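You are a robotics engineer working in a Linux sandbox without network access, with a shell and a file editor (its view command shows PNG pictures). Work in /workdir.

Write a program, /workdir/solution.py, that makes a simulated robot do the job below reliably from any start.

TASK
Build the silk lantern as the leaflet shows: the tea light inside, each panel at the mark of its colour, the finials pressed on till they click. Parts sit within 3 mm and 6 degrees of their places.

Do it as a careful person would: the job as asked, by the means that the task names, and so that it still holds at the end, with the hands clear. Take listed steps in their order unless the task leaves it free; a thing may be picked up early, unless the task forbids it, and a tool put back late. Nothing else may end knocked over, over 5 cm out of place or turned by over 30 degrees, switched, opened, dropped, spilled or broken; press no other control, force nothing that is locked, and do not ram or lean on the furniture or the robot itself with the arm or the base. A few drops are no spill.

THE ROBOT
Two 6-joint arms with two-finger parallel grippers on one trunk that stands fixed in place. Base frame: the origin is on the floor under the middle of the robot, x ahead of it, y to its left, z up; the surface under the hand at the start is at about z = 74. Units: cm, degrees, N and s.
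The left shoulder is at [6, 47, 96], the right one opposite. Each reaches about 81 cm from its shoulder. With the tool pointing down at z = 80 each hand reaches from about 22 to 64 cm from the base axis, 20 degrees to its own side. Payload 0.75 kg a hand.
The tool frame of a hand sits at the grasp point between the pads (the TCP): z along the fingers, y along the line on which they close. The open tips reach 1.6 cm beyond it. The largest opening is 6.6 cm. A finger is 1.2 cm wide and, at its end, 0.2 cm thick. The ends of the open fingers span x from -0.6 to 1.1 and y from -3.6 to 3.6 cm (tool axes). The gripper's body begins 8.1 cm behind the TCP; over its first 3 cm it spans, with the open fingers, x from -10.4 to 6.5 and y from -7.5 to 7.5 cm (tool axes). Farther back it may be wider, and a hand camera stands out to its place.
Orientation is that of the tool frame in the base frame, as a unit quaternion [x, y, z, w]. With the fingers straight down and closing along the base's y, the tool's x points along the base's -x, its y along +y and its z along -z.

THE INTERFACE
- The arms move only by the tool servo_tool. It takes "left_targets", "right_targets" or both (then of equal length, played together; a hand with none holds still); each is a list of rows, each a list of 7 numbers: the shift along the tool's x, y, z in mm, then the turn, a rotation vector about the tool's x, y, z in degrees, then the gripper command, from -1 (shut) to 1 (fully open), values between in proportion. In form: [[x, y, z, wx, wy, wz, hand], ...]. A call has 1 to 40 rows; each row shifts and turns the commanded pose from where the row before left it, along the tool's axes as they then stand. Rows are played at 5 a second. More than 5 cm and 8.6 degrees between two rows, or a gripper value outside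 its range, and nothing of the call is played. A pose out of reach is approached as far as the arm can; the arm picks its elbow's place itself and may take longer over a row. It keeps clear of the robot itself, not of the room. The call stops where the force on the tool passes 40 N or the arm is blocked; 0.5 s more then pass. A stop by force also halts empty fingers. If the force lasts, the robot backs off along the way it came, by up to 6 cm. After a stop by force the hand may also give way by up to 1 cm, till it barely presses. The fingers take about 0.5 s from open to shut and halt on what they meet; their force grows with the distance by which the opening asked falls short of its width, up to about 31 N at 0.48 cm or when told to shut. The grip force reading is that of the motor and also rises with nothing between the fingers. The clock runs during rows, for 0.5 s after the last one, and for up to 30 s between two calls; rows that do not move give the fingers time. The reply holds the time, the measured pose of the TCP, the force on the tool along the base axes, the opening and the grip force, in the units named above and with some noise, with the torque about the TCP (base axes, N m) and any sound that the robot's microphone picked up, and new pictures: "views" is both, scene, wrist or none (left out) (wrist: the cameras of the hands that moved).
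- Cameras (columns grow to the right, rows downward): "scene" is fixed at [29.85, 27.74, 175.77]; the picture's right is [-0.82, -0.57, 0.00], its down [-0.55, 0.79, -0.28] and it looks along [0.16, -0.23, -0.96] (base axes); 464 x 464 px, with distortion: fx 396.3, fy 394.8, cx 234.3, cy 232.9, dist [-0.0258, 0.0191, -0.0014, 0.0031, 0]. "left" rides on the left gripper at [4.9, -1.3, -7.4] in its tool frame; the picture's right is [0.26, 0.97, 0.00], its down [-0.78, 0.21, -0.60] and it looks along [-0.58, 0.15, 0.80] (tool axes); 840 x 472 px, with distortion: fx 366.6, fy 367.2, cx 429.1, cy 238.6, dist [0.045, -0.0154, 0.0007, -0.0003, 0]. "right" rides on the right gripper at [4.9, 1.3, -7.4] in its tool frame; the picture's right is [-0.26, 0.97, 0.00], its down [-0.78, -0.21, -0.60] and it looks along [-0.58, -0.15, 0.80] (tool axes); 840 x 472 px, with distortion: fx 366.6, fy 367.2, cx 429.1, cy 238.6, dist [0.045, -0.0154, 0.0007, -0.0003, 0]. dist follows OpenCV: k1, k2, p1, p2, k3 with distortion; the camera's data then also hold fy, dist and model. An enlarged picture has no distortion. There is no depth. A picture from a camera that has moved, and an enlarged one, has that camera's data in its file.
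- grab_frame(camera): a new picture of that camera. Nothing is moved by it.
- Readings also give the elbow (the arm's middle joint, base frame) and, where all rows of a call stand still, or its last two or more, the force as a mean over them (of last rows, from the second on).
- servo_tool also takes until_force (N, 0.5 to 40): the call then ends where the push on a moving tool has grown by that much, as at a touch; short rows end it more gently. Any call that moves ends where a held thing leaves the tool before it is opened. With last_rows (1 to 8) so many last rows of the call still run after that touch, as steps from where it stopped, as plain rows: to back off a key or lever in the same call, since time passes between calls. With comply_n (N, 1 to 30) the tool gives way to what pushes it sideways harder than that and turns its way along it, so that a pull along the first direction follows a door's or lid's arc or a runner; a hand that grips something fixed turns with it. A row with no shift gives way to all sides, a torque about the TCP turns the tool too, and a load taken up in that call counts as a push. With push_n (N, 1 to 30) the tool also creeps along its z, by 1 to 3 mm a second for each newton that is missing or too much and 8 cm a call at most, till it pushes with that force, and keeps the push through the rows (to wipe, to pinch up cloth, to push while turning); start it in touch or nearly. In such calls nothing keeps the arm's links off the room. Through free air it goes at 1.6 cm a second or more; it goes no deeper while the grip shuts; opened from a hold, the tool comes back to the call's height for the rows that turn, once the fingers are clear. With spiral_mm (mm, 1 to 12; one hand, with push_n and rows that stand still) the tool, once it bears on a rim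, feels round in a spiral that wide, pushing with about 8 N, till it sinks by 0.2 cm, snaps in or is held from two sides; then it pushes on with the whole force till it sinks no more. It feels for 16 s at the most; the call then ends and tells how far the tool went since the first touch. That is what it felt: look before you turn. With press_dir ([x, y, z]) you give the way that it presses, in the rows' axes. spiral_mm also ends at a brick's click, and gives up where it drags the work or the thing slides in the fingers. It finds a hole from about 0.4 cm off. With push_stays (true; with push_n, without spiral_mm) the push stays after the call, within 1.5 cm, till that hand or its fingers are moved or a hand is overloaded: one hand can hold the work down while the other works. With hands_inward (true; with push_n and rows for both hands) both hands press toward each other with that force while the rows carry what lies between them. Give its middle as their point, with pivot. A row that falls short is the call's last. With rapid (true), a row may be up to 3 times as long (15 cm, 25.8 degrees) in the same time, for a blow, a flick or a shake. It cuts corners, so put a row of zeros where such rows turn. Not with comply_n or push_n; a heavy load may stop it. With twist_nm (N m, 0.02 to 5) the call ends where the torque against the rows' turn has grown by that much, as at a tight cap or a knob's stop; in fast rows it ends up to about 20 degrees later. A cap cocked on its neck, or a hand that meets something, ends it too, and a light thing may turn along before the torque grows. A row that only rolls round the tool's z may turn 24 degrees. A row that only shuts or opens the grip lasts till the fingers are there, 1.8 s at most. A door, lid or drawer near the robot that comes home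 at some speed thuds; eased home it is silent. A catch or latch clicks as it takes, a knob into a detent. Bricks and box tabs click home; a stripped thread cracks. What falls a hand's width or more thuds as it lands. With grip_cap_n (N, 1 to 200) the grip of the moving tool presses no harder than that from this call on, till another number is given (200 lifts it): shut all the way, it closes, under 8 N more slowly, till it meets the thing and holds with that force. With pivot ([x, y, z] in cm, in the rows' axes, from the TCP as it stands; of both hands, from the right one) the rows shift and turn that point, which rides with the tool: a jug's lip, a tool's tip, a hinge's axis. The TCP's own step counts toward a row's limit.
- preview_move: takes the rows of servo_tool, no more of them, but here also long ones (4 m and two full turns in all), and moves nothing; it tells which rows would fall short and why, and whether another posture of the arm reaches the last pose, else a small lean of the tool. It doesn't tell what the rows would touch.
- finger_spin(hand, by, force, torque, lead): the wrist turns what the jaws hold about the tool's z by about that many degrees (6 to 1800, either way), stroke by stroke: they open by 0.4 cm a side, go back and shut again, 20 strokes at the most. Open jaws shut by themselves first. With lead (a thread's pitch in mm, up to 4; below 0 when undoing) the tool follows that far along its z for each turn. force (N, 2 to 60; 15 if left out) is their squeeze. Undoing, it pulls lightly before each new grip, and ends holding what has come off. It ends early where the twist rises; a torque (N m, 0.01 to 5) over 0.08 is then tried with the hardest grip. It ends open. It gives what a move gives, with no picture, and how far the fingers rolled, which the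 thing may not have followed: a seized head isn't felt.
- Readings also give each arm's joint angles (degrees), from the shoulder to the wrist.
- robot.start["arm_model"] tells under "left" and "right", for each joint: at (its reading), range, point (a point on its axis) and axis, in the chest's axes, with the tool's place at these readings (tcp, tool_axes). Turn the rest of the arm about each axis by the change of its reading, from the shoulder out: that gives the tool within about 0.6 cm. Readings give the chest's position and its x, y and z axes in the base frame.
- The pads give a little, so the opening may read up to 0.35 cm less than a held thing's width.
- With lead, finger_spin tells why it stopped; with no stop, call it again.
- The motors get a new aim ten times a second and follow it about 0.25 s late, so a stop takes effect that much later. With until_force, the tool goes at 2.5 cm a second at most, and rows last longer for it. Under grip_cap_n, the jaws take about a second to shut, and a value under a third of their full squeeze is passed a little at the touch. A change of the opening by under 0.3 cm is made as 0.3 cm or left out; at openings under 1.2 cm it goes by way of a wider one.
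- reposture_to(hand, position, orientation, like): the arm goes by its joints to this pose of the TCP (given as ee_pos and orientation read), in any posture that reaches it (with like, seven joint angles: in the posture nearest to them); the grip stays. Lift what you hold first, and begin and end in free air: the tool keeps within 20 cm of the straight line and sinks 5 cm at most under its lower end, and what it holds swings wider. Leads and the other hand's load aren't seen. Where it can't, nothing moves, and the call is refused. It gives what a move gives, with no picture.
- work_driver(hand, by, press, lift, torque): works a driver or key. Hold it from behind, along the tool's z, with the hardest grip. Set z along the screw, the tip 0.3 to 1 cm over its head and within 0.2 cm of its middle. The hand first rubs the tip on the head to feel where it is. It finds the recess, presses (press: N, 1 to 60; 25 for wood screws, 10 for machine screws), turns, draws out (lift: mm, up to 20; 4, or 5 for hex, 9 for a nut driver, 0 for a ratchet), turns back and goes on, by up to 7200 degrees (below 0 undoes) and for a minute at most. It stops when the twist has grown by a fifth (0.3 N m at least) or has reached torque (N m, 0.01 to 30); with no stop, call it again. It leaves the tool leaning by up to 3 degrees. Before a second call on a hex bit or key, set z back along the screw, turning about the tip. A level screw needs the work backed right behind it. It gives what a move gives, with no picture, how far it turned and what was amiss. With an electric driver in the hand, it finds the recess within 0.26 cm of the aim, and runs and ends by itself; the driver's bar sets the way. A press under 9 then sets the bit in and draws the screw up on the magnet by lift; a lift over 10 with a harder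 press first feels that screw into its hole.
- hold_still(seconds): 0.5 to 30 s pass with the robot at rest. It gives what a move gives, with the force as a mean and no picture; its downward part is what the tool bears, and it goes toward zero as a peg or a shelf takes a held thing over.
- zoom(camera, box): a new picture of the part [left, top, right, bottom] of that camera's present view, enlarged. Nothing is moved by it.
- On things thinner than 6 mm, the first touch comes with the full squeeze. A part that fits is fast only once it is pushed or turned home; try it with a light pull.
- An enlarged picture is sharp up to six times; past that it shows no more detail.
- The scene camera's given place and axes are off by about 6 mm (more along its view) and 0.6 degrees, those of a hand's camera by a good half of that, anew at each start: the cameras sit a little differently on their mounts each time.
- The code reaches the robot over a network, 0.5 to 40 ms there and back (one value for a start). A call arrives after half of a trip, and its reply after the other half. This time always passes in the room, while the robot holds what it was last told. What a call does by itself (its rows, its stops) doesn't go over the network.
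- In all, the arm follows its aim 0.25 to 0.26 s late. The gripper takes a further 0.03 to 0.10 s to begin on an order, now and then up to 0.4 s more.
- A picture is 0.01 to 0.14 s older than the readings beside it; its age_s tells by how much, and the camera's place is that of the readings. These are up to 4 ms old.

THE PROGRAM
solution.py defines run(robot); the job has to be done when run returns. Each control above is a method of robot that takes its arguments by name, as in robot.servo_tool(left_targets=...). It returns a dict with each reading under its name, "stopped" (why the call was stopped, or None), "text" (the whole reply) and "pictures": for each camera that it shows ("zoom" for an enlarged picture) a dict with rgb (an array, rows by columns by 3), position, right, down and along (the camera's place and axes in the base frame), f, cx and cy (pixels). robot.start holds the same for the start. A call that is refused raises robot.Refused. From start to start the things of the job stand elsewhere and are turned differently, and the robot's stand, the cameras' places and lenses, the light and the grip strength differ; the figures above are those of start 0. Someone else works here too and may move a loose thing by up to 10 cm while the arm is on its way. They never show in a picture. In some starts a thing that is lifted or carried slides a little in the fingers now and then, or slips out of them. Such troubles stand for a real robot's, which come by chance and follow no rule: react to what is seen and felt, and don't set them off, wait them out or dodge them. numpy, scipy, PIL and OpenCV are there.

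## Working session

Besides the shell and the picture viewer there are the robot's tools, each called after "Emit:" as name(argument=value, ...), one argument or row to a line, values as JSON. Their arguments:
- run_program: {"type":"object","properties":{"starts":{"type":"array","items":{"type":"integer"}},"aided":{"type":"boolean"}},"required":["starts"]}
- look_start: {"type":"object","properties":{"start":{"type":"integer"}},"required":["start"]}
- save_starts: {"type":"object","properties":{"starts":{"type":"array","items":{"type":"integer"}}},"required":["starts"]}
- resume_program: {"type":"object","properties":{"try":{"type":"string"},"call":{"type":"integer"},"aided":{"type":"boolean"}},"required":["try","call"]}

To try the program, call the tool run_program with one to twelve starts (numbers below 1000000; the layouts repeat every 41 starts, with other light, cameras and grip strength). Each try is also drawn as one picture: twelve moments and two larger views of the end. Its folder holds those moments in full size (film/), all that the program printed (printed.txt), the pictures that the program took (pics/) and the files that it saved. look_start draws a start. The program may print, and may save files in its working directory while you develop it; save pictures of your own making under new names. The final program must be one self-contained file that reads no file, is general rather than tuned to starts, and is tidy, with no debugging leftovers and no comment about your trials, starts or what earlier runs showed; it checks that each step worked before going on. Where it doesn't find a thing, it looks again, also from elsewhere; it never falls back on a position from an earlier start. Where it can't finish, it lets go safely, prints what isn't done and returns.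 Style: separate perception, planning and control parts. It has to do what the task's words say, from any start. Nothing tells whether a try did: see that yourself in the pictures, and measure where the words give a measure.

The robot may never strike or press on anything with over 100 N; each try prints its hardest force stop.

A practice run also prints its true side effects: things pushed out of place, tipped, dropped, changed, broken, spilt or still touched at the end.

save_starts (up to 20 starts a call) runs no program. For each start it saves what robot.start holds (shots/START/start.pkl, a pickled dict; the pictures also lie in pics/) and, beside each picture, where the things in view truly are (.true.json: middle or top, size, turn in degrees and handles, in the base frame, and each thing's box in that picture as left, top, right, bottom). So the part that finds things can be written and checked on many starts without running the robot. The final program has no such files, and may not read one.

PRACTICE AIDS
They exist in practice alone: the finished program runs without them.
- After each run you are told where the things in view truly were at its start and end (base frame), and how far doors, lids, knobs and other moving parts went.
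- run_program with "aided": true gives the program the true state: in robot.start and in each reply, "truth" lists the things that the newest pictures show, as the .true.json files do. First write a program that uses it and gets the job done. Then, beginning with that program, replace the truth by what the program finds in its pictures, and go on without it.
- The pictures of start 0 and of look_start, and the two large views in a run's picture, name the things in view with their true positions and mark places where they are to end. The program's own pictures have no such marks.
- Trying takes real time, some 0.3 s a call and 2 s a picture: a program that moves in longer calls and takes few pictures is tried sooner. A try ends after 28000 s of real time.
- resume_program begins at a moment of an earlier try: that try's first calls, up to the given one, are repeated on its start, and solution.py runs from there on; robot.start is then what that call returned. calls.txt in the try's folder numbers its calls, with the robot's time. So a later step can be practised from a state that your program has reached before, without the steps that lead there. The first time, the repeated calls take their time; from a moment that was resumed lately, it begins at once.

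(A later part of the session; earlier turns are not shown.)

```bash
cd /workdir && sed -n 300,540p src/f_planning.py; sed -n 1436,1470p runs/051_start9001/notes.txt | cut -c1-200; sed -n 1560,1585p runs/051_start9006/notes.txt | cut -c1-200
```

```text
            puts = np.array([np.min(self.effort(limb, tools, self.headroom(thing), self.CARE) + extras, axis=1)
                             for limb in limbs])
            shoulder = min((limb.kinematics.shoulder for limb in limbs), key=lambda point: norm(point - thing.centre()))
            total += weight * np.minimum((picks[:, None] + puts).min(axis=(0, 2)),
                                         norm((goals[:, :3, 3] - shoulder)[:, :2], axis=1).clip(50) - 35)
        for site in self.bad_sites:
            total += 20 * np.exp(-(norm((bases - site)[:, :2, 3], axis=1) / 3) ** 2)
        return total

    def trails(self, corner, count):
        """Random ways of one rod with two straight legs each, and how the base would trail behind it."""
        base, rng = self.scene.base.pose(), self.eyes.rng
        rod = carry(base, SEATS["post"][corner][:3, 3])[:2]
        ends = rng.uniform((22, -18), (base[0, 3] + 8, 20), (count, 2))
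        bends = (rod + ends) / 2 + rng.normal(size=(count, 2)) * rng.uniform(0, 5, (count, 1))
        rods = np.concatenate([np.linspace(rod + 0 * ends, bends, 10, endpoint=False), np.linspace(bends, ends, 11)])
        headings = [np.full(count, np.arctan2(*(rod - base[:2, 3])[::-1]))]
        for dx, dy in np.diff(rods, axis=0).transpose(0, 2, 1):
            headings.append(headings[-1] + (np.cos(headings[-1]) * dy - np.sin(headings[-1]) * dx) / self.TRAIL)
        headings = np.array(headings)[..., None]
        centres = rods - ROD_SPOT * 2 ** .5 * np.concatenate([np.cos(headings), np.sin(headings)], axis=-1)
        cloud = np.concatenate([centres, headings - headings[0] + yaw_of(base)], axis=-1).transpose(1, 0, 2)
        return flat_poses(cloud.reshape(-1, 3), TABLE).reshape(count, -1, 4, 4)

    def sliding(self, jobs):
        """How a free hand can drag the base by a rod to where the arms reach it better, or None.

        The leg comes with the moves of the hand along the way.
        """
        scene, handling, room = self.scene, HANDLING["base"], self.room_on_table(self.scene.base)[1]
        limbs, start = scene.free_limbs(), scene.base.pose()
        rim = at_height(np.linspace(square(7.4), np.roll(square(7.4), 1, 0), 6, endpoint=False).reshape(-1, 2), 0)
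        options = []
        for corner in range(4):
            ways = self.trails(corner, 1500)
            outlines = rim @ ways[..., :2, :3].swapaxes(-1, -2) + ways[..., None, :2, 3]
            space = self.eyes.read_cells(room, outlines).min(axis=2)
            fine = np.flatnonzero((space.min(axis=1) >= min(1.2, space[0, 0])) & (space[:, -1] > 1.4))
            fine = fine[np.argsort(ways[fine, -1, 0, 3] + .5 * np.abs(ways[fine, -1, 1, 3]))]
            ends = np.c_[ways[fine, -1, :2, 3], 12 * ways[fine, -1, :2, 0]]
            options += [(corner, ways[k], space[k, -1]) for k in fine[distinct(ends, 1.3, 70)]]
        present, *costs = self.awkwardness(np.array([start, *(way[-1] for _, way, _ in options)]), jobs)
        costs = np.add(costs, [1 / space for *_, space in options])
        obstacles = Obstacles(scene.resting_solids())
        grasps, handicaps = map(np.array, zip(*handling.grasps))
        for k in np.argsort(costs)[:np.sum(costs < present - 1.5)]:
            corner, way, _ = options[k]
            shifts = ((way - start) @ SEATS["post"][corner])[:, :3, 3] * (1, 1, 0)
            moves = np.array([pose_of(shift) for shift in shifts])
            tools = start @ QUARTERS[corner] @ grasps
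            prices = np.array([self.effort(limb, moves[::5, None] @ tools, HOVER).max(axis=0) + handicaps
                               for limb in limbs])
            for arm, hold in zip(*np.unravel_index(np.argsort(prices, axis=None), prices.shape)):
                if np.isfinite(prices[arm, hold]) and self.hand_fits(obstacles, tools[hold], handling.opening, 0):
                    return Leg(limbs[arm], QUARTERS[corner], grasps[hold], way[-1], None, costs[k]), moves
        return None

    # ---- The place of the rack ------------------------------------------------------------------

    def racked(self):
        """The panels in the rack from near to far, the direction of their row, and how far it has been drawn."""
        panels = sorted((panel for panel in self.scene.panels.values() if panel.known and not panel.parent),
                        key=lambda panel: panel.centre()[0])
        if not panels:
            return [], EX, 0
        heading = wrapped(yaw_of(panels[0].pose()) + np.pi / 2, np.pi)
        row = np.array([np.cos(heading), np.sin(heading), 0])
        drawn = [(self.homes.setdefault(panel, panel.centre()) - panel.centre()) @ row for panel in panels]
        return panels, row, drawn[0]

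    def drawing(self):
        """How to move the rack by its first panel, as that panel, its leg and the moves on the way, or None.

        The rack is drawn nearer if its last panel is hard to reach, and pushed back before the first one leaves it.
        """
        scene, handling, limbs = self.scene, HANDLING["panel"], list(self.scene.limbs.values())
        panels, row, drawn = self.racked()
        if not panels:
            return None
        first, last = panels[0], panels[-1]
        limb = min(limbs, key=lambda each: norm(each.kinematics.shoulder - last.centre()))
        holds = (last.shape.symmetries[:, None] @ np.array([hold for hold, _ in handling.grasps])).reshape(-1, 4, 4)
        end = max(self.homes.values(), key=lambda home: home @ row)
        rack = flat_pose(*(end - (RACK_END + drawn) * row)[:2], TABLE, np.arctan2(row[1], row[0]))
        if first is last:
            shifts = np.arange(drawn, 2, -.5)
        else:
            around, lining = Obstacles(scene.solids(but=(*panels, scene.light, *limbs))), box_balls(*RACK, 1., 0)
            least_room, costs = min(.8, around.room(lining, rack, 0) - .3), {}
            for shift in np.arange(0, min(drawn - 9.5, -.1), -1):
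                if around.room(lining, shifted(rack, shift * row), 0) < least_room:
                    break
                tools = shifted(last.pose(), shift * row) @ holds
                costs[shift] = self.effort(limb, tools, handling.lift).min() - shift / 5
            shifts = [shift for shift in sorted(costs, key=costs.get) if costs[0] > max(2.6, costs[shift] + .5)]
        obstacles = Obstacles(scene.solids(but=(first, *limbs)))
        for shift in shifts:
            moves = np.array([pose_of(part * shift * row) for part in np.linspace(0, 1, 9)])
            tools = (moves @ first.pose())[:, None] @ holds
            prices = self.effort(limb, tools, handling.lift).max(axis=0) + np.abs(holds[:, 0, 3])
            for hold in np.argsort(prices)[:np.isfinite(prices).sum()]:
                if self.hand_fits(obstacles, tools[0, hold], handling.opening, 0):
                    self.lane.append(moves[-1] @ rack)
                    return first, Leg(limb, np.eye(4), holds[hold], moves[-1] @ first.pose(), None, prices[hold]), moves
        return None

    # ---- Ways -----------------------------------------------------------------------------------

    def load(self, limb, gap):
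        """Balls around a hand and what it holds, in the tool frame, and what is in their way."""
        held, balls = self.scene.held(limb), [Gripper.balls(gap)]
        for thing in held:
            lining = np.vstack([box_balls(centre, half, .9, .2) for centre, half in thing.shape.boxes])
            balls.append(np.c_[carry(thing.local, lining[:, :3]), lining[:, 3]])
        return np.vstack(balls), Obstacles(self.scene.solids(but=(limb, *held)))

    def lifts(self, limb, joints, balls):
        """Postures above the given one, the first being itself, each with its lowest point."""
        tool, postures = limb.tool_at(joints), [joints]
        inward = limb.kinematics.shoulder - tool[:3, 3]
        inward = np.r_[inward[:2], 0] / norm(inward[:2])
        amounts = np.arange(0, 16, 1.)
        for height in (3, 6, 9, 12, 15, 19):
            high = raised(tool, height)
            for poses in ([shifted(high, inward * amount) for amount in amounts],
                          [nudged(high, np.r_[0, 0, 0, np.cross(EZ, inward) * amount / 20]) for amount in amounts]):
                solutions = limb.joints_for(np.array(poses))
                fine = np.flatnonzero(limb.kinematics.margin(solutions) > 0)
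                if len(fine) and not np.allclose(solutions[fine[0]], postures[-1]):
                    postures.append(solutions[fine[0]])
        return [(posture, np.min(carry(limb.tool_at(posture), balls[:, :3])[:, 2])) for posture in postures]

    def route(self, limb, goal, gap):
        """Joint postures that lead clear of everything to a tool pose, high up if it is far."""
        start, end = limb.joints, limb.joints_for(goal)
        if not limb.kinematics.margin(end) > -6 * DEG:
            raise Trouble("out of reach")
        balls, obstacles = self.load(limb, gap)
        ends = [(pose[:3, 3], obstacles.room(balls, pose)) for pose in (limb.tool.pose(), goal)]

        def length(a, b):
            step = step_between(limb.tool_at(a), limb.tool_at(b))
            return norm(step[:3]) + 10 * np.abs(b - a).max()

        shortfalls = {}

        def shortfall(a, b):
            if (a.tobytes(), b.tobytes()) not in shortfalls:
                poses = [limb.tool_at(joints) for joints in np.linspace(a, b, 2 + int(length(a, b) / 1.2))]
                shortfalls[a.tobytes(), b.tobytes()] = max(
                    min(1.5, *(room - .15 + .2 * norm(pose[:3, 3] - point) for point, room in ends))
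                    - obstacles.room(balls, pose) for pose in poses)
            return shortfalls[a.tobytes(), b.tobytes()]

        options = []
        ups, downs = self.lifts(limb, start, balls), self.lifts(limb, end, balls)
        for (first, low1), (second, low2) in itertools.product(ups, downs):
            span = norm((limb.tool_at(first) - limb.tool_at(second))[:2, 3])
            lowness = max(0, self.CLEAR_HEIGHT - low1) + max(0, self.CLEAR_HEIGHT - low2)
            way = [start, first, second, end]
            options.append((sum(map(length, way, way[1:])) + lowness * np.clip(span / 4 - 1, 0, 3), way))
        options = [way for _, way in sorted(options, key=lambda option: option[0])][:60]
        for tolerance in (0, .5, 1.):
            for way in options:
                if all(shortfall(way[k], way[k + 1]) <= tolerance for k in (0, 2, 1)):
                    return [b for a, b in zip(way, way[1:]) if a is not b]
        raise Trouble("no clear way")

    # ---- Viewpoints -----------------------------------------------------------------------------

    def standpoints(self, limb):
        """Tool poses in reach, high above the table."""
        if limb.name not in self.stands:
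            poses = np.array([
                pose_of(limb.kinematics.shoulder * (1, 1, 0)) @ spin(EZ, -limb.kinematics.side * bearing * DEG)
                @ pose_of((radius, 0, z)) @ spin(EY, -tilt * DEG) @ pose_of(rotation=DOWN)
                for bearing in range(-4, 70, 9) for radius in range(26, 63, 6) for z in (94, 101) for tilt in (0, 22)])
            poses = (poses[:, None] @ np.array([spin(EZ, k * np.pi / 6) for k in range(12)])).reshape(-1, 4, 4)
            fine = (self.strain(limb, poses) < .5) & (poses[:, 0, 3] > 22) & (poses[:, 0, 3] < 58)
            self.stands[limb.name] = poses[fine]
        return self.stands[limb.name]

    def sight(self, limb, tools, points):
        """How well each point is seen from each tool pose with the hand open, from 0 to 1."""
        cameras, lens = tools @ limb.camera.local, self.eyes.lenses[limb.name]
        rays = (points - cameras[:, None, :3, 3]).astype(np.float32)
        local, distances = rays @ cameras[:, :3, :3].astype(np.float32), norm(rays, axis=2)
        shown = lens.shows(lens.project(local)) & (local[..., 2] > 3)
        return shown * (rays[..., 2] / distances) ** 2 / (1 + (distances / 38) ** 4)

    def viewpoint(self, limb, points, weights, used):
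        """The tool pose with the best sight of the weighted points that differs from those used."""
        tools = self.standpoints(limb)
        worth = np.concatenate([self.sight(limb, part, points) @ weights for part in np.array_split(tools, 8)])
        joints = limb.joints_for(tools)
        worth /= 1 + .06 * np.abs(joints - limb.joints).max(axis=1)
        for view in used:
            if view.limb is limb:
                apart = norm((joints - view.joints) * [2, 2, 2, 1, 1, .5], axis=1)
                worth *= 1 - .6 * np.exp(-(apart / .5) ** 2)
        return tools[worth.argmax()], worth.max()

    def outlook(self, limb, points, other_eyes, distances, rises, hands=()):
        """A pose from which a hand sees some points near by and otherwise than other eyes do, or None.

        The hands are the boxes and poses of the other hand while it works there.
        """
        lens, middle = self.eyes.lenses[limb.name], points.mean(axis=0)
        home = np.arctan2(*(limb.kinematics.shoulder - middle)[1::-1])
        aim = spin(EX, np.arctan2(100 - lens.centre[1], lens.focal[1]))
        cameras = np.array([
            pose_of(middle) @ spin(EZ, home + bearing * DEG) @ spin(EY, -rise * DEG) @ pose_of(EX * distance)
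            @ spin(EY, -np.pi / 2) for bearing in range(-180, 180, 18) for rise in rises for distance in distances])
        rolls = np.array([spin(EZ, k * np.pi / 6) @ aim for k in range(12)])
        stands = (cameras[:, None] @ rolls).reshape(-1, 4, 4) @ inverse(limb.camera.local)
        stands = np.concatenate([[limb.tool.pose()], stands])
        stands = stands[self.strain(limb, stands) < .8]
        if hands:
            stands = stands[(stands[:, 1, 3] - middle[1]) * limb.kinematics.side > 7]
        eyes = (stands @ limb.camera.local)[:, :3, 3]
        rays = middle - eyes
        worth = np.min([norm(np.cross(rays, middle - eye), axis=1) / norm(middle - eye) for eye in other_eyes], axis=0)
        worth /= norm(rays, axis=1) ** 1.6
        travel = np.abs(limb.joints_for(stands) - limb.joints).max(axis=1)
        worth *= (self.sight(limb, stands, points) > 0).mean(axis=1) ** 2 / (1 + .1 * travel + .5 * (travel > 1e-3))
        solids = self.scene.resting_solids()
        obstacles, balls = Obstacles([*solids, *hands]), Gripper.balls(Gripper.OPEN)
        for k in np.argsort(-worth)[:300]:
            hidden = np.any([blocked(carry(inverse(pose), eyes[k]), carry(inverse(pose), points), boxes, 0)
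                             for boxes, pose in [*solids, *hands[:1]]], axis=0)
            if hidden.mean() < .3 and obstacles.room(balls, stands[k], TABLE + 1.5) > 2.5:
                return stands[k]
        return None
1157 t1739.2   fit blue panel m 0.66 seen 696 like 0.59 sur 0 [-0.4  0.5 -0.2 -0.1  0.3  0.2]
1157 t1739.2   fit base m 0.81 seen 137 like 0.50 sur 1 [-0.4  0.2 -0.3  0.1  0.  -0.2]
1157 t1739.2   fit post m 0.96 seen 243 like 0.60 sur 1 [ 0.1 -0.5  0.1 -0.3  0.   0.2]
1157 t1739.2   fit blue panel m 0.72 seen 647 like 0.50 sur 5 [ 1.8  0.7  1.1  0.6 -1.3 -0.1]
1157 t1739.2 entered [ -1.3  -0.1 -10.   -0.1   0.3  -0.3] [-0.24  0.35  2.19]
1157 t1739.2 short 0.0
1158 t1741.7 down [-1.2  0.8 -1.   0.2  0.1 -0.1] [-0.6 -0.9  1.4]
1159 t1743.2 down [-0.9  0.6  1.5  0.6  0.1 -0.1] [-1.8  2.9  6.7]
1160 t1744.8 down [ 1.   0.7  2.   0.  -0.4 -0. ] [-3.6  4.4 10.9]
1161 t1746.5 STOPPED stopped in row 5 (left hand): the force on the tool changed by as much as was asked; the commanded pose now lies on the row's line, as far along as the tool got
1162 t1747.3 down [ 2.2  1.1 21.2  0.  -1.  -0.1] [-0.4  1.3  6.6]
1166 t1751.0   fit base m 0.73 seen 1062 like 0.65 sur 0 [ 0.3 -0.1 -0.  -0.   0.  -0. ]
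1166 t1751.0   fit post m 0.88 seen 297 like 0.56 sur 3 [-0.1  0.  -0.1  0.2  0.4 -1.3]
1166 t1751.0   fit post m 0.91 seen 328 like 0.35 sur 2 [ 0.2  0.   0.3 -0.2  0.4 -0.9]
1166 t1751.0   fit blue panel m 0.65 seen 440 like 0.78 sur 2 [-2.4  0.4 -1.5 -0.5  2.   0.3]
1166 t1751.0   fit base m 0.90 seen 209 like 0.50 sur 3 [-0.5  0.6 -0.4 -0.   0.  -0.1]
1166 t1751.0   fit post m 0.95 seen 191 like 0.37 sur 0 [-0.2  0.  -0.  -0.   0.   0.4]
1166 t1751.0   fit post m 0.82 seen 902 like 0.70 sur 2 [ 0.8  0.4 -1.1 -0.  -0.3 -0. ]
1166 t1751.0   fit blue panel m 0.95 seen 77 like 0.26 sur 4 [-0.4  0.7 -0.6  0.   0.4  0.8]
1166 t1751.0 lowered [ 0.5 -0.4 25.  -0.3  0.9  1.4] [-6.03  6.8  18.32]
1168 t1754.7 STOPPED stopped in row 5 (left hand): the force on the tool passed its limit at 41 N (the readings are from after the stop); the commanded pose is now the measured one
1169 t1755.4 down [ 4.5  0.  21.6  0.2 -1.3  0.1] [-1.1  0.4  7.8]
1172 t1758.1   fit base m 0.73 seen 1053 like 0.63 sur 3 [ 0.8 -1.3 -0.   0.   0.  -0.1]
1172 t1758.1   fit post m 0.88 seen 297 like 0.56 sur 0 [0.1 0.  0.2 0.1 0.1 0.3]
1172 t1758.1   fit post m 0.86 seen 271 like 0.36 sur 1 [ 0.2  0.1  0.3 -0.1  0.1 -0.5]
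1172 t1758.1   fit blue panel m 0.64 seen 440 like 0.88 sur 2 [-3.6 -0.6 -2.  -0.8  2.5  0.3]
1172 t1758.1   fit base m 0.90 seen 212 like 0.50 sur 2 [-0.3  0.1 -0.  -0.   0.  -0.1]
1172 t1758.1   fit post m 0.89 seen 146 like 0.37 sur 0 [-0.1 -0.2  0.1 -0.2  0.   0.4]
1172 t1758.1   fit post m 0.80 seen 909 like 0.66 sur 1 [ 0.5  0.2 -0.2  0.2 -0.2  0.1]
1172 t1758.1   fit blue panel m 0.92 seen 73 like 0.27 sur 1 [ 0.2  0.3 -0.3 -0.1  0.1  0.4]
1172 t1758.1 lowered [ 0.8 -0.5 24.7 -0.5  1.2  1.1] [-3.17  4.77 13.09]
1174 t1761.3 down [ 4.8 -2.4  8.3 -0.2 -0.8 -0.1] [-4.9  8.9 20.9]
1178 t1765.1   fit base m 0.75 seen 933 like 0.62 sur 33 [ 2.3 -4.1 -0.   0.   0.   0.2]
1178 t1765.1   fit post m 0.87 seen 270 like 0.42 sur 1 [ 0.4 -0.2 -0.4 -0.1 -0.2 -0. ]
1178 t1765.1   fit post m 0.81 seen 165 like 0.42 sur 0 [-0.2 -0.   0.   0.  -0.1 -0.4]
1384 t2152.2   fit finial m 0.67 seen 111 like 0.90 sur 0 [-0.4 -0.4  0.2 -0.8  0.7 -0. ]
1384 t2152.2   fit base m 0.79 seen 1050 like 0.54 sur 1 [ 0.2 -0.4  0.1 -0.   0.  -0. ]
1384 t2152.2   fit top frame m 0.81 seen 1105 like 0.31 sur 3 [ 0.2  0.  -0.1  0.1  0.3  0.1]
1384 t2152.2   fit finial m 0.88 seen 167 like 0.61 sur 2 [ 0.1  0.2 -0.5  0.2 -0.5 -0. ]
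1384 t2152.2 entered [-0.2  0.4 -7.9  0.1 -0.  -0.1] [ 0.95 -0.22  9.55]
1384 t2152.2 short 0.0
1391 t2159.1   fit top frame m 0.91 seen 1602 like 0.81 sur 1 [ 0.3  0.4 -0.4 -0.3 -0.3 -0. ]
1391 t2159.1   fit finial m 0.82 seen 108 like 0.86 sur 1 [-0.5 -0.7  0.6 -0.4  0.8  0. ]
1391 t2159.1   fit base m 0.81 seen 974 like 0.53 sur 1 [-0.2  0.1 -0.  -0.   0.   0.1]
1391 t2159.1   fit top frame m 0.82 seen 1135 like 0.31 sur 2 [-0.   0.1  0.3  0.2  0.1  0.2]
1391 t2159.1   fit finial m 0.90 seen 150 like 0.60 sur 4 [ 0.2  0.1 -0.1 -1.7  0.2 -0. ]
1391 t2159.1 lowered [ 0.1  0.4  1.3 -1.   0.3 -0.1] [-1.89 -4.29 17.  ]
1391 t2159.1 press [0. 0. 0. 0.] [-4.64 -0.65 17.  ] False
1392 t2160.7 press [-0.06  0.11 -0.03 -2.  ] [-0.47 -0.76 18.8 ] False
1393 t2161.6 press [-0.24  0.07  0.03 -4.  ] [ 0.4  -0.46 18.5 ] False
1394 t2162.6 press [-0.47  0.19 -0.01 -6.  ] [ 5.55 -0.8  18.  ] False
1395 t2163.5 press [-0.62  0.23  0.05 -8.  ] [ 7.06 -1.16 19.8 ] False
1396 t2164.5 press [ -0.85   0.3    0.03 -10.  ] [ 7.23 -0.47 19.4 ] False
1397 t2165.4 STOPPED stopped in row 2 (right hand): the force on the tool passed its limit at 40 N (the readings are from after the stop); the commanded pose is now the measured one
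1403 t2171.1   fit top frame m 0.93 seen 1687 like 0.82 sur 1 [ 0.2 -0.6  0.1 -0.1 -0.2  0.2]
1403 t2171.1   fit finial m 0.76 seen 174 like 0.96 sur 2 [ 0.3 -0.9  0.3  0.2  0.1  0.2]
1403 t2171.1   fit base m 0.83 seen 697 like 0.59 sur 1 [ 0.5  0.3  0.3  0.  -0.  -0.1]
1403 t2171.1   fit top frame m 0.89 seen 1325 like 0.82 sur 3 [-0.1 -0.1 -0.   0.4  0.2  0.2]
1403 t2171.1   fit finial m 0.80 seen 261 like 0.89 sur 9 [-0.2  1.   0.9 -0.7  0.4 -0. ]
1403 t2171.1 RESULT False finial [0.16 1.51 0.3 ] [([37.1, 3.5, 86.9], 178.0, 0)]
1403 t2171.1 CHECKPOINT 
```

```bash
cd /workdir && python dev/final.py /workdir/solution.py; cp solution.py tmp/final_052.py; rm -rf tmp/src_052; cp -r src tmp/src_052; wc -l solution.py; grep -nE "note\(|# dev|truth|\.trials|open\(|pickle|import " solution.py; awk 'length>120{print FILENAME": "FNR": "length}' solution.py; python -m pyflakes solution.py 2>/dev/null | head; diff tmp/final_049.py solution.py | grep -c '^[<>]'; sed -n 1,45p solution.py
```

```text
unused def run
unused local read_marks votes
unused local read_marks votes
unused name votes 1177
unused name votes 1180
2650 lines -> /workdir/solution.py
2649 solution.py
14:import itertools
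15:from collections import namedtuple
16:from contextlib import contextmanager, suppress
18:import cv2
19:import numpy as np
20:from scipy.ndimage import gaussian_filter1d
21:from scipy.spatial.transform import Rotation
164
"""Builds the silk lantern: tea light, four posts, four panels, top frame, four finials.

The parts of the program:
  geometry    poses and the kinematics of the arms
  shapes      models of the parts and of the hand
  perception  fits the models to the hand cameras' pictures; a Kalman filter holds
              the poses of all things together with the errors of the arms' readings
  planning    grasps, resting places and paths that are in reach and clear
  control     moves the arms and makes up for the friction of their joints
  task        the steps of the leaflet, each one checked before the next

Lengths are in cm and angles in radians. A pose is a 4 x 4 matrix.
"""
import itertools
from collections import namedtuple
from contextlib import contextmanager, suppress

import cv2
import numpy as np
from scipy.ndimage import gaussian_filter1d
from scipy.spatial.transform import Rotation

# =============================================================================
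# Geometry
# =============================================================================

DEG = np.pi / 180
EX, EY, EZ = np.eye(3)
norm = np.linalg.norm


def turn(rotvec):
    return cv2.Rodrigues(np.asarray(rotvec, float))[0]


def rotvec(rotation):
    return Rotation.from_matrix(rotation).as_rotvec()


def pose_of(position=(0, 0, 0), rotation=None):
    pose = np.eye(4)
    pose[:3, 3] = position
    if rotation is not None:
        pose[:3, :3] = rotation
    return pose
```

Emit:
run_program(
  starts=[7228,7229,7230,7231,7232,7233,7234,7235,7236,7237,7238,7239],
)

```text
start 7228: the program ran to its end; ended at 1439 s after 1003 calls; force stops 0; side effects: none; picture: runs/052_start7228/film.png
truly, at the start (base frame, cm): lantern base middle [50.0, -2.4, 80.3], turned -85.0 degrees; grooved post middle [54.9, -21.5, 79.5], turned -95.0 degrees; grooved post middle [61.4, -22.1, 79.5], turned -95.0 degrees; grooved post middle [54.4, -27.5, 79.5], turned -95.0 degrees; grooved post middle [60.8, -28.0, 79.5], turned -95.0 degrees; battery tea light middle [37.2, 23.5, 76.7], turned -63.0 degrees; red silk panel middle [50.3, 16.2, 79.3], turned -92.0 degrees; blue silk panel middle [61.3, 15.9, 79.3], turned -92.0 degrees; black silk panel middle [55.8, 16.1, 79.3], turned -92.0 degrees; yellow silk panel middle [44.8, 16.4, 79.3], turned -92.0 degrees; lantern top frame middle [43.0, -28.0, 76.4], turned -95.0 degrees; gold finial middle [54.4, -33.2, 75.8], turned 85.0 degrees; gold finial middle [60.2, -33.7, 75.8], turned 85.0 degrees; gold finial middle [52.1, -36.3, 75.8], turned -108.0 degrees; gold finial middle [61.7, -43.3, 75.0], turned -21.0 degrees; panel board middle [50.4, 16.2, 75.3], turned -92.0 degrees
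truly, at the end (base frame, cm): lantern base middle [38.8, -0.2, 80.3], turned -109.0 degrees; grooved post middle [32.4, -3.2, 80.1], turned -109.0 degrees; grooved post middle [45.2, 2.8, 80.1], turned -109.0 degrees; grooved post middle [41.9, -6.6, 80.1], turned -18.0 degrees; battery tea light middle [38.9, -0.2, 77.1], turned 60.0 degrees; blue silk panel middle [37.2, -4.9, 80.3], turned -20.0 degrees; black silk panel middle [43.6, -1.9, 80.3], turned -109.0 degrees; yellow silk panel middle [40.6, 4.5, 80.3], turned -20.0 degrees; lantern top frame middle [38.8, -0.2, 85.3], turned 161.0 degrees; gold finial middle [35.8, 6.2, 86.8], turned 170.0 degrees; gold finial middle [41.9, -6.6, 86.8], turned 126.0 degrees; gold finial middle [45.2, 2.9, 86.8], turned -128.0 degrees; gold finial middle [32.5, -3.2, 86.8], turned -1.0 degrees; post board middle [49.7, -28.6, 75.2], turned -95.0 degrees; panel board middle [50.2, 16.2, 75.3], turned -92.0 degrees
The lantern is built.

start 7229: the program ran to its end; ended at 1670 s after 1192 calls; force stops 0; side effects: none; picture: runs/052_start7229/film.png
truly, at the start (base frame, cm): lantern base middle [38.9, 9.3, 80.3], turned 28.0 degrees; grooved post middle [46.7, -10.2, 79.5], turned -87.0 degrees; grooved post middle [53.2, -9.8, 79.5], turned -87.0 degrees; grooved post middle [47.1, -16.1, 79.5], turned -87.0 degrees; grooved post middle [53.6, -15.8, 79.5], turned -87.0 degrees; battery tea light middle [35.7, 35.6, 76.7], turned -99.0 degrees; red silk panel middle [46.4, 33.9, 79.3], turned -99.0 degrees; blue silk panel middle [57.3, 32.1, 79.3], turned -99.0 degrees; black silk panel middle [51.8, 33.0, 79.3], turned -99.0 degrees; yellow silk panel middle [41.0, 34.7, 79.3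], turned -99.0 degrees; lantern top frame middle [35.9, -18.3, 76.4], turned -87.0 degrees; gold finial middle [47.9, -21.8, 75.8], turned 93.0 degrees; gold finial middle [53.7, -21.5, 75.8], turned 93.0 degrees; gold finial middle [48.2, -26.8, 75.8], turned 93.0 degrees; gold finial middle [56.9, -26.8, 75.8], turned 120.0 degrees; panel board middle [46.5, 33.8, 75.3], turned -99.0 degrees
truly, at the end (base frame, cm): lantern base middle [31.7, 3.2, 80.3], turned 2.0 degrees; grooved post middle [36.9, -1.6, 80.1], turned 3.0 degrees; grooved post middle [26.9, -2.0, 80.2], turned -89.0 degrees; grooved post middle [36.5, 8.3, 80.2], turned -88.0 degrees; battery tea light middle [31.8, 3.1, 77.1], turned -5.0 degrees; red silk panel middle [31.8, -1.8, 80.3], turned -178.0 degrees; blue silk panel middle [36.7, 3.3, 80.3], turned -88.0 degrees; black silk panel middle [31.5, 8.1, 80.3], turned 2.0 degrees; lantern top frame middle [31.7, 3.2, 85.3], turned -178.0 degrees; gold finial middle [36.9, -1.6, 86.8], turned 96.0 degrees; gold finial middle [26.9, -2.0, 86.8], turned -179.0 degrees; gold finial middle [36.5, 8.3, 86.8], turned 47.0 degrees; gold finial middle [26.6, 8.0, 86.8], turned 166.0 degrees; panel board middle [46.5, 33.8, 75.3], turned -99.0 degrees; post board middle [42.7, -17.9, 75.2], turned -87.0 degrees
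Trouble: the finial is not where it was
The lantern is built.

start 7230: the program ran to its end; ended at 1553 s after 1100 calls; force stops 0; side effects: none; picture: runs/052_start7230/film.png
truly, at the start (base frame, cm): lantern base middle [48.3, 1.2, 80.3], turned -4.0 degrees; grooved post middle [55.0, -17.2, 79.5], turned -93.0 degrees; grooved post middle [61.5, -17.6, 79.5], turned -93.0 degrees; grooved post middle [54.7, -23.2, 79.5], turned -93.0 degrees; grooved post middle [61.2, -23.5, 79.5], turned -93.0 degrees; battery tea light middle [36.7, 17.1, 76.7], turned -52.0 degrees; red silk panel middle [49.9, 19.5, 79.3], turned -85.0 degrees; blue silk panel middle [60.9, 20.4, 79.3], turned -85.0 degrees; black silk panel middle [55.4, 19.9, 79.3], turned -85.0 degrees; yellow silk panel middle [44.4, 19.0, 79.3], turned -85.0 degrees; lantern top frame middle [43.3, -24.1, 76.4], turned -93.0 degrees; gold finial middle [54.9, -28.9, 75.8], turned 87.0 degrees; gold finial middle [60.7, -29.2, 75.8], turned 87.0 degrees; gold finial middle [56.1, -33.1, 75.8], turned 172.0 degrees; gold finial middle [60.4, -34.2, 75.8], turned 87.0 degrees; panel board middle [50.1, 19.5, 75.3], turned -85.0 degrees
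truly, at the end (base frame, cm): lantern base middle [38.6, 0.2, 80.3], turned -14.0 degrees; grooved post middle [44.7, 3.9, 80.1], turned -104.0 degrees; battery tea light middle [38.6, 0.3, 77.1], turned 114.0 degrees; blue silk panel middle [43.5, -1.0, 80.3], turned -103.0 degrees; black silk panel middle [39.7, 5.1, 80.3], turned -14.0 degrees; lantern top frame middle [38.6, 0.2, 85.3], turned 166.0 degrees; gold finial middle [44.7, 3.9, 86.8], turned 160.0 degrees; gold finial middle [32.6, -3.5, 86.8], turned 164.0 degrees; gold finial middle [35.0, 6.3, 86.8], turned -91.0 degrees; gold finial middle [42.3, -5.8, 86.8], turned 116.0 degrees; post board middle [50.1, -24.5, 75.2], turned -93.0 degrees; panel board middle [50.0, 19.5, 75.3], turned -85.0 degrees
Trouble: the base lies otherwise than it seemed
The lantern is built.

start 7231: the program ran to its end; ended at 1537 s after 1024 calls; force stops 0; side effects: none; picture: runs/052_start7231/film.png
truly, at the start (base frame, cm): lantern base middle [46.9, 0.9, 80.3], turned 23.0 degrees; grooved post middle [49.5, -17.0, 79.5], turned -87.0 degrees; grooved post middle [56.0, -16.7, 79.5], turned -87.0 degrees; grooved post middle [49.8, -23.0, 79.5], turned -87.0 degrees; grooved post middle [56.3, -22.6, 79.5], turned -87.0 degrees; battery tea light middle [35.6, 28.3, 76.7], turned 172.0 degrees; red silk panel middle [46.7, 23.7, 79.3], turned -88.0 degrees; blue silk panel middle [57.6, 24.1, 79.3], turned -88.0 degrees; black silk panel middle [52.1, 23.9, 79.3], turned -88.0 degrees; yellow silk panel middle [41.2, 23.5, 79.3], turned -88.0 degrees; lantern top frame middle [38.6, -25.0, 76.4], turned -87.0 degrees; gold finial middle [48.3, -28.3, 75.8], turned 3.0 degrees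; gold finial middle [57.8, -31.3, 75.8], turned -103.0 degrees; gold finial middle [54.9, -37.0, 74.9], turned 170.0 degrees; gold finial middle [58.5, -36.8, 74.9], turned 19.0 degrees; panel board middle [46.8, 23.7, 75.3], turned -88.0 degrees
truly, at the end (base frame, cm): lantern base middle [34.1, 0.9, 80.3], turned -14.0 degrees; grooved post middle [30.5, 7.0, 80.1], turned -103.0 degrees; grooved post middle [40.2, 4.6, 80.1], turned -103.0 degrees; battery tea light middle [34.1, 0.9, 77.1], turned -62.0 degrees; blue silk panel middle [39.0, -0.2, 80.3], turned -104.0 degrees; black silk panel middle [35.3, 5.8, 80.3], turned -14.0 degrees; yellow silk panel middle [29.3, 2.1, 80.3], turned 76.0 degrees; lantern top frame middle [34.1, 0.9, 85.3], turned 166.0 degrees; gold finial middle [40.2, 4.6, 86.8], turned -43.0 degrees; gold finial middle [30.5, 7.0, 86.8], turned 1.0 degrees; gold finial middle [37.8, -5.1, 86.8], turned -1.0 degrees; gold finial middle [28.1, -2.7, 86.8], turned 137.0 degrees; post board middle [45.4, -24.6, 75.2], turned -87.0 degrees; panel board middle [46.9, 23.7, 75.3], turned -88.0 degrees
Trouble: the arm met something on its way
The lantern is built.

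start 7232: the program ran to its end; ended at 1752 s after 1254 calls; force stops 0; side effects: none; picture: runs/052_start7232/film.png
truly, at the start (base frame, cm): lantern base middle [47.7, 7.3, 80.3], turned -144.0 degrees; grooved post middle [50.3, -14.4, 79.5], turned -95.0 degrees; grooved post middle [56.7, -14.9, 79.5], turned -95.0 degrees; grooved post middle [49.8, -20.4, 79.5], turned -95.0 degrees; grooved post middle [56.3, -20.9, 79.5], turned -95.0 degrees; battery tea light middle [38.0, 36.5, 76.3], turned 8.0 degrees; red silk panel middle [44.9, 27.5, 79.3], turned -90.0 degrees; blue silk panel middle [55.9, 27.5, 79.3], turned -90.0 degrees; black silk panel middle [50.4, 27.5, 79.3], turned -90.0 degrees; yellow silk panel middle [39.4, 27.5, 79.3], turned -90.0 degrees; lantern top frame middle [38.4, -21.0, 76.4], turned -95.0 degrees; gold finial middle [49.8, -26.1, 75.8], turned 85.0 degrees; gold finial middle [56.0, -28.0, 75.8], turned -153.0 degrees; gold finial middle [49.5, -33.0, 75.8], turned 85.0 degrees; gold finial middle [58.2, -32.9, 75.8], turned 130.0 degrees; panel board middle [45.0, 27.5, 75.3], turned -90.0 degrees
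truly, at the end (base frame, cm): lantern base middle [35.0, 1.4, 80.3], turned -113.0 degrees; grooved post middle [37.6, -5.2, 80.1], turned -23.0 degrees; grooved post middle [28.4, -1.1, 80.1], turned -113.0 degrees; grooved post middle [32.4, 8.0, 80.1], turned -23.0 degrees; battery tea light middle [35.0, 1.4, 77.1], turned 62.0 degrees; blue silk panel middle [33.0, -3.1, 80.3], turned -24.0 degrees; black silk panel middle [39.6, -0.7, 80.3], turned 67.0 degrees; lantern top frame middle [35.0, 1.4, 85.3], turned 157.0 degrees; gold finial middle [32.4, 8.0, 86.8], turned 63.0 degrees; gold finial middle [28.4, -1.2, 86.8], turned -13.0 degrees; gold finial middle [41.6, 4.0, 86.8], turned -169.0 degrees; gold finial middle [37.6, -5.2, 86.8], turned 81.0 degrees; panel board middle [44.8, 27.5, 75.3], turned -90.0 degrees; post board middle [45.2, -21.5, 75.2], turned -95.0 degrees
Trouble: the base is not where it was
Trouble: the part has met something
The lantern is built.

start 7233: the program ran to its end; ended at 1342 s after 889 calls; force stops 0; side effects: none; picture: runs/052_start7233/film.png
truly, at the start (base frame, cm): lantern base middle [45.1, 0.0, 80.3], turned 106.0 degrees; grooved post middle [47.3, -17.8, 79.5], turned -90.0 degrees; grooved post middle [53.8, -17.8, 79.5], turned -90.0 degrees; grooved post middle [47.3, -23.8, 79.5], turned -90.0 degrees; grooved post middle [53.8, -23.8, 79.5], turned -90.0 degrees; battery tea light middle [31.4, 18.9, 76.7], turned -40.0 degrees; red silk panel middle [45.5, 21.6, 79.3], turned -105.0 degrees; blue silk panel middle [56.1, 18.8, 79.3], turned -105.0 degrees; black silk panel middle [50.8, 20.2, 79.3], turned -105.0 degrees; yellow silk panel middle [40.2, 23.0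, 79.3], turned -105.0 degrees; lantern top frame middle [36.0, -25.2, 76.4], turned -90.0 degrees; gold finial middle [50.5, -28.4, 75.8], turned -177.0 degrees; gold finial middle [55.2, -31.0, 75.8], turned -91.0 degrees; gold finial middle [52.5, -38.3, 75.0], turned -153.0 degrees; gold finial middle [53.6, -34.5, 75.8], turned 90.0 degrees; post board middle [42.8, -25.3, 75.2], turned -90.0 degrees
truly, at the end (base frame, cm): lantern base middle [33.3, 4.3, 80.3], turned 65.0 degrees; grooved post middle [30.8, 10.9, 80.1], turned -115.0 degrees; grooved post middle [26.6, 1.8, 80.1], turned -23.0 degrees; grooved post middle [39.9, 6.8, 80.1], turned -112.0 degrees; grooved post middle [35.7, -2.3, 80.1], turned 156.0 degrees; battery tea light middle [33.2, 4.3, 77.1], turned 96.0 degrees; red silk panel middle [37.8, 2.2, 80.3], turned -115.0 degrees; blue silk panel middle [35.4, 8.8, 80.3], turned -25.0 degrees; yellow silk panel middle [31.2, -0.2, 80.3], turned 156.0 degrees; lantern top frame middle [33.2, 4.3, 85.3], turned 155.0 degrees; gold finial middle [39.9, 6.8, 86.8], turned -86.0 degrees; gold finial middle [30.8, 10.9, 86.8], turned 1.0 degrees; gold finial middle [35.7, -2.3, 86.8], turned -23.0 degrees; gold finial middle [26.6, 1.8, 86.8], turned -102.0 degrees; post board middle [42.8, -25.3, 75.2], turned -90.0 degrees; panel board middle [45.6, 21.6, 75.3], turned -105.0 degrees
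The lantern is built.

start 7234: the program ran to its end; ended at 1723 s after 1157 calls; force stops 0; side effects: none; picture: runs/052_start7234/film.png
truly, at the start (base frame, cm): lantern base middle [49.9, -0.2, 80.3], turned 15.0 degrees; grooved post middle [46.6, -16.0, 79.5], turned -85.0 degrees; grooved post middle [53.1, -15.5, 79.5], turned -85.0 degrees; grooved post middle [47.1, -22.0, 79.5], turned -85.0 degrees; grooved post middle [53.6, -21.5, 79.5], turned -85.0 degrees; battery tea light middle [37.7, 31.3, 76.7], turned -58.0 degrees; red silk panel middle [46.4, 23.2, 79.3], turned -100.0 degrees; blue silk panel middle [57.2, 21.3, 79.3], turned -100.0 degrees; black silk panel middle [51.8, 22.2, 79.3], turned -100.0 degrees; yellow silk panel middle [41.0, 24.1, 79.3], turned -100.0 degrees; lantern top frame middle [36.0, -24.4, 76.4], turned -85.0 degrees; gold finial middle [50.7, -29.9, 75.8], turned 51.0 degrees; gold finial middle [55.7, -27.1, 75.8], turned 180.0 degrees; gold finial middle [43.8, -38.4, 75.0], turned -6.0 degrees; gold finial middle [54.3, -32.1, 75.8], turned 95.0 degrees; panel board middle [46.5, 23.2, 75.3], turned -100.0 degrees
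truly, at the end (base frame, cm): lantern base middle [32.9, 4.7, 80.3], turned 14.0 degrees; grooved post middle [26.8, 8.3, 80.1], turned -76.0 degrees; grooved post middle [29.2, -1.3, 80.1], turned 14.0 degrees; grooved post middle [36.5, 10.8, 80.1], turned -74.0 degrees; grooved post middle [38.9, 1.1, 80.1], turned -167.0 degrees; battery tea light middle [32.9, 4.7, 77.1], turned 137.0 degrees; red silk panel middle [34.1, 0.0, 80.3], turned 14.0 degrees; blue silk panel middle [37.7, 5.9, 80.3], turned -76.0 degrees; black silk panel middle [31.7, 9.5, 80.3], turned 14.0 degrees; lantern top frame middle [32.9, 4.7, 85.3], turned 104.0 degrees; gold finial middle [38.9, 1.1, 86.8], turned 145.0 degrees; gold finial middle [29.2, -1.3, 86.8], turned -141.0 degrees; gold finial middle [36.5, 10.8, 86.8], turned 127.0 degrees; gold finial middle [26.8, 8.4, 86.8], turned -155.0 degrees; post board middle [42.7, -23.9, 75.2], turned -85.0 degrees; panel board middle [46.5, 23.2, 75.3], turned -100.0 degrees
Trouble: out of reach
The lantern is built.

start 7235: the program ran to its end; ended at 1771 s after 1257 calls; force stops 0; side effects: none; picture: runs/052_start7235/film.png
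truly, at the start (base frame, cm): lantern base middle [51.7, 3.3, 80.3], turned -63.0 degrees; grooved post middle [49.6, -14.7, 79.5], turned -91.0 degrees; grooved post middle [56.1, -14.8, 79.5], turned -91.0 degrees; grooved post middle [49.5, -20.7, 79.5], turned -91.0 degrees; grooved post middle [56.0, -20.8, 79.5], turned -91.0 degrees; battery tea light middle [35.0, 25.1, 76.7], turned 96.0 degrees; red silk panel middle [45.7, 25.7, 79.3], turned -77.0 degrees; blue silk panel middle [56.4, 28.3, 79.3], turned -77.0 degrees; black silk panel middle [51.0, 27.0, 79.3], turned -77.0 degrees; yellow silk panel middle [40.3, 24.4, 79.3], turned -77.0 degrees; lantern top frame middle [38.1, -21.9, 76.4], turned -91.0 degrees; gold finial middle [51.5, -27.2, 75.8], turned 22.0 degrees; gold finial middle [55.6, -26.5, 75.8], turned 89.0 degrees; gold finial middle [46.5, -31.1, 75.8], turned 9.0 degrees; gold finial middle [55.9, -30.3, 75.8], turned -159.0 degrees; panel board middle [45.8, 25.7, 75.3], turned -77.0 degrees
truly, at the end (base frame, cm): lantern base middle [32.7, -0.4, 80.3], turned -6.0 degrees; grooved post middle [28.2, 5.1, 80.1], turned -6.0 degrees; grooved post middle [27.2, -4.9, 80.2], turned -96.0 degrees; grooved post middle [37.1, -5.9, 80.1], turned 174.0 degrees; battery tea light middle [32.6, -0.4, 77.1], turned -178.0 degrees; red silk panel middle [32.2, -5.4, 80.3], turned 174.0 degrees; black silk panel middle [33.2, 4.6, 80.3], turned -6.0 degrees; yellow silk panel middle [27.7, 0.1, 80.3], turned -96.0 degrees; lantern top frame middle [32.6, -0.4, 85.3], turned 174.0 degrees; gold finial middle [28.2, 5.1, 86.8], turned 1.0 degrees; gold finial middle [27.2, -4.9, 86.8], turned -160.0 degrees; gold finial middle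 [38.2, 4.1, 86.8], turned 133.0 degrees; gold finial middle [37.2, -5.9, 86.8], turned -104.0 degrees; panel board middle [45.8, 25.7, 75.3], turned -76.0 degrees; post board middle [44.9, -22.0, 75.2], turned -91.0 degrees
The lantern is built.

start 7236: the program ran to its end; ended at 1566 s after 1127 calls; force stops 0; side effects: none; picture: runs/052_start7236/film.png
truly, at the start (base frame, cm): lantern base middle [46.8, 2.7, 80.3], turned 31.0 degrees; grooved post middle [50.3, -15.6, 79.5], turned -97.0 degrees; grooved post middle [56.7, -16.4, 79.5], turned -97.0 degrees; grooved post middle [49.5, -21.6, 79.5], turned -97.0 degrees; grooved post middle [56.0, -22.4, 79.5], turned -97.0 degrees; battery tea light middle [34.8, 20.2, 76.7], turned 138.0 degrees; red silk panel middle [46.2, 25.2, 79.3], turned -81.0 degrees; blue silk panel middle [57.0, 26.9, 79.3], turned -81.0 degrees; black silk panel middle [51.6, 26.1, 79.3], turned -81.0 degrees; yellow silk panel middle [40.7, 24.4, 79.3], turned -81.0 degrees; lantern top frame middle [38.1, -21.7, 76.4], turned -97.0 degrees; gold finial middle [49.3, -27.3, 75.8], turned 83.0 degrees; gold finial middle [53.9, -32.0, 75.8], turned -106.0 degrees; gold finial middle [48.8, -37.7, 75.0], turned -139.0 degrees; gold finial middle [54.1, -38.4, 75.0], turned 107.0 degrees; panel board middle [46.3, 25.3, 75.3], turned -81.0 degrees
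truly, at the end (base frame, cm): lantern base middle [33.3, 0.2, 80.3], turned -10.0 degrees; grooved post middle [29.3, 6.0, 80.1], turned -11.0 degrees; grooved post middle [27.6, -3.8, 80.1], turned -100.0 degrees; grooved post middle [39.2, 4.3, 80.1], turned -101.0 degrees; grooved post middle [37.4, -5.6, 80.1], turned -10.0 degrees; battery tea light middle [33.4, 0.2, 77.1], turned -65.0 degrees; red silk panel middle [32.5, -4.7, 80.3], turned 169.0 degrees; blue silk panel middle [38.2, -0.7, 80.3], turned -100.0 degrees; black silk panel middle [34.2, 5.2, 80.3], turned -11.0 degrees; lantern top frame middle [33.3, 0.2, 85.3], turned 170.0 degrees; gold finial middle [39.2, 4.2, 86.8], turned 32.0 degrees; gold finial middle [29.3, 6.0, 86.8], turned -90.0 degrees; gold finial middle [37.4, -5.6, 86.8], turned 176.0 degrees; gold finial middle [27.5, -3.8, 86.8], turned 58.0 degrees; post board middle [44.9, -22.5, 75.2], turned -97.0 degrees; panel board middle [46.2, 25.3, 75.3], turned -81.0 degrees
The lantern is built.

start 7237: the program ran to its end; ended at 1754 s after 1268 calls; force stops 0; side effects: none; picture: runs/052_start7237/film.png
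truly, at the start (base frame, cm): lantern base middle [40.4, 4.5, 80.3], turned -176.0 degrees; grooved post middle [47.4, -9.9, 79.5], turned -87.0 degrees; grooved post middle [53.9, -9.6, 79.5], turned -87.0 degrees; grooved post middle [47.7, -15.9, 79.5], turned -87.0 degrees; grooved post middle [54.2, -15.6, 79.5], turned -87.0 degrees; battery tea light middle [34.7, 25.3, 76.7], turned 114.0 degrees; red silk panel middle [46.4, 31.7, 79.3], turned -88.0 degrees; blue silk panel middle [57.4, 32.0, 79.3], turned -88.0 degrees; black silk panel middle [51.9, 31.9, 79.3], turned -88.0 degrees; yellow silk panel middle [40.9, 31.5, 79.3], turned -88.0 degrees; lantern top frame middle [36.5, -18.0, 76.4], turned -87.0 degrees; gold finial middle [48.5, -21.6, 75.8], turned 93.0 degrees; gold finial middle [56.6, -22.0, 75.8], turned 6.0 degrees; gold finial middle [47.8, -27.2, 75.8], turned 13.0 degrees; gold finial middle [54.5, -26.3, 75.8], turned 93.0 degrees; post board middle [43.3, -17.6, 75.2], turned -87.0 degrees
truly, at the end (base frame, cm): lantern base middle [33.4, 3.7, 80.3], turned 165.0 degrees; grooved post middle [39.6, 7.2, 80.1], turned -105.0 degrees; grooved post middle [37.0, -2.4, 80.1], turned -15.0 degrees; battery tea light middle [33.5, 3.7, 77.1], turned -98.0 degrees; red silk panel middle [34.8, 8.5, 80.3], turned -16.0 degrees; black silk panel middle [32.2, -1.2, 80.3], turned -15.0 degrees; yellow silk panel middle [38.2, 2.4, 80.3], turned 75.0 degrees; lantern top frame middle [33.4, 3.6, 85.3], turned 165.0 degrees; gold finial middle [29.9, 9.8, 86.8], turned 41.0 degrees; gold finial middle [27.3, 0.1, 86.8], turned 85.0 degrees; gold finial middle [39.6, 7.2, 86.8], turned 121.0 degrees; gold finial middle [37.0,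 -2.5, 86.8], turned 125.0 degrees; panel board middle [46.3, 31.7, 75.3], turned -88.0 degrees; post board middle [43.3, -17.6, 75.2], turned -87.0 degrees
Trouble: the finial is not where it was
The lantern is built.

start 7238: the program ran to its end; ended at 1590 s after 1087 calls; force stops 0; side effects: none; picture: runs/052_start7238/film.png
truly, at the start (base frame, cm): lantern base middle [44.1, 11.6, 80.3], turned 103.0 degrees; grooved post middle [48.8, -5.9, 79.5], turned -89.0 degrees; grooved post middle [55.3, -5.8, 79.5], turned -89.0 degrees; grooved post middle [48.9, -11.9, 79.5], turned -89.0 degrees; grooved post middle [55.4, -11.8, 79.5], turned -89.0 degrees; battery tea light middle [34.8, 27.3, 76.7], turned -136.0 degrees; red silk panel middle [46.7, 35.3, 79.3], turned -84.0 degrees; blue silk panel middle [57.6, 36.4, 79.3], turned -84.0 degrees; black silk panel middle [52.2, 35.8, 79.3], turned -84.0 degrees; yellow silk panel middle [41.2, 34.7, 79.3], turned -84.0 degrees; lantern top frame middle [37.6, -13.5, 76.4], turned -89.0 degrees; gold finial middle [49.5, -17.5, 75.8], turned 91.0 degrees; gold finial middle [55.3, -17.5, 75.8], turned 91.0 degrees; gold finial middle [47.1, -23.9, 75.8], turned 155.0 degrees; gold finial middle [52.4, -23.2, 75.8], turned 59.0 degrees; panel board middle [46.8, 35.3, 75.3], turned -84.0 degrees
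truly, at the end (base frame, cm): lantern base middle [33.7, 7.5, 80.3], turned 85.0 degrees; grooved post middle [38.3, 2.1, 80.1], turned -5.0 degrees; grooved post middle [28.3, 3.0, 80.1], turned -95.0 degrees; grooved post middle [39.2, 12.1, 80.1], turned -3.0 degrees; grooved post middle [29.2, 13.0, 80.1], turned -7.0 degrees; battery tea light middle [33.7, 7.5, 77.1], turned 7.0 degrees; red silk panel middle [38.7, 7.1, 80.3], turned 85.0 degrees; blue silk panel middle [34.2, 12.4, 80.3], turned -5.0 degrees; yellow silk panel middle [33.3, 2.5, 80.3], turned 175.0 degrees; lantern top frame middle [33.7, 7.5, 85.3], turned -5.0 degrees; gold finial middle [38.3, 2.1, 86.8], turned 71.0 degrees; gold finial middle [28.3, 3.0, 86.8], turned 135.0 degrees; gold finial middle [39.2, 12.1, 86.8], turned -110.0 degrees; gold finial middle [29.2, 13.0, 86.8], turned 30.0 degrees; panel board middle [46.8, 35.3, 75.3], turned -84.0 degrees; post board middle [44.4, -13.4, 75.2], turned -89.0 degrees
Trouble: the finial is not where it was
The lantern is built.

start 7239: the program ran to its end; ended at 1652 s after 1121 calls; force stops 0; side effects: none; picture: runs/052_start7239/film.png
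truly, at the start (base frame, cm): lantern base middle [42.9, 5.6, 80.3], turned -20.0 degrees; grooved post middle [54.6, -14.0, 79.5], turned -97.0 degrees; grooved post middle [61.0, -14.8, 79.5], turned -97.0 degrees; grooved post middle [53.8, -19.9, 79.5], turned -97.0 degrees; grooved post middle [60.3, -20.7, 79.5], turned -97.0 degrees; battery tea light middle [38.6, 30.7, 76.7], turned -1.0 degrees; red silk panel middle [50.9, 26.9, 79.3], turned -95.0 degrees; blue silk panel middle [61.9, 26.0, 79.3], turned -95.0 degrees; black silk panel middle [56.4, 26.5, 79.3], turned -95.0 degrees; yellow silk panel middle [45.4, 27.4, 79.3], turned -95.0 degrees; lantern top frame middle [42.4, -20.0, 76.4], turned -97.0 degrees; gold finial middle [53.6, -25.6, 75.8], turned 83.0 degrees; gold finial middle [59.4, -26.4, 75.8], turned 83.0 degrees; gold finial middle [51.1, -31.8, 75.8], turned 49.0 degrees; gold finial middle [58.7, -31.3, 75.8], turned 83.0 degrees; panel board middle [51.0, 26.9, 75.3], turned -95.0 degrees
truly, at the end (base frame, cm): lantern base middle [38.0, 2.3, 80.3], turned -7.0 degrees; grooved post middle [33.6, 7.9, 80.1], turned -7.0 degrees; grooved post middle [32.5, -2.1, 80.2], turned -6.0 degrees; grooved post middle [43.5, 6.7, 80.2], turned -96.0 degrees; grooved post middle [42.4, -3.2, 80.1], turned -7.0 degrees; battery tea light middle [38.1, 2.4, 77.1], turned -175.0 degrees; red silk panel middle [37.4, -2.7, 80.3], turned -6.0 degrees; blue silk panel middle [43.0, 1.7, 80.3], turned -97.0 degrees; black silk panel middle [38.5, 7.3, 80.3], turned -7.0 degrees; lantern top frame middle [38.0, 2.3, 85.3], turned 173.0 degrees; gold finial middle [43.6, 6.7, 86.8], turned 165.0 degrees; gold finial middle [32.5, -2.1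, 86.8], turned 127.0 degrees; gold finial middle [33.6, 7.9, 86.8], turned 48.0 degrees; gold finial middle [42.4, -3.2, 86.8], turned 122.0 degrees; panel board middle [50.8, 27.0, 75.3], turned -95.0 degrees; post board middle [49.1, -20.9, 75.2], turned -97.0 degrees
Trouble: the finial is not where it was
The lantern is built.
```

```bash
cd /workdir && ls runs/052_start7230 runs/052_start7230/film && ls runs/052_start7230/pics | tail -5 && df -h /workdir | tail -1 && ls dev
```

```text
runs/052_start7230:
calls.txt
film
film.png
pics
printed.txt
solution.py

runs/052_start7230/film:
00_0s.png
01_50s.png
02_132s.png
03_183s.png
04_268s.png
05_371s.png
06_518s.png
07_713s.png
08_983s.png
09_1147s.png
10_1341s.png
11_1553s.png
986_right.png
994_left.json
994_left.png
995_right.json
995_right.png
/dev/vda        252G   39G   43G  48% /
br.sh
dv.py
ed.py
final.py
kin.py
met.py
mk.sh
plansim.py
plot.py
ps.sh
rec.py
replay.py
rstat.py
sh.py
shp.py
xlib.py
```

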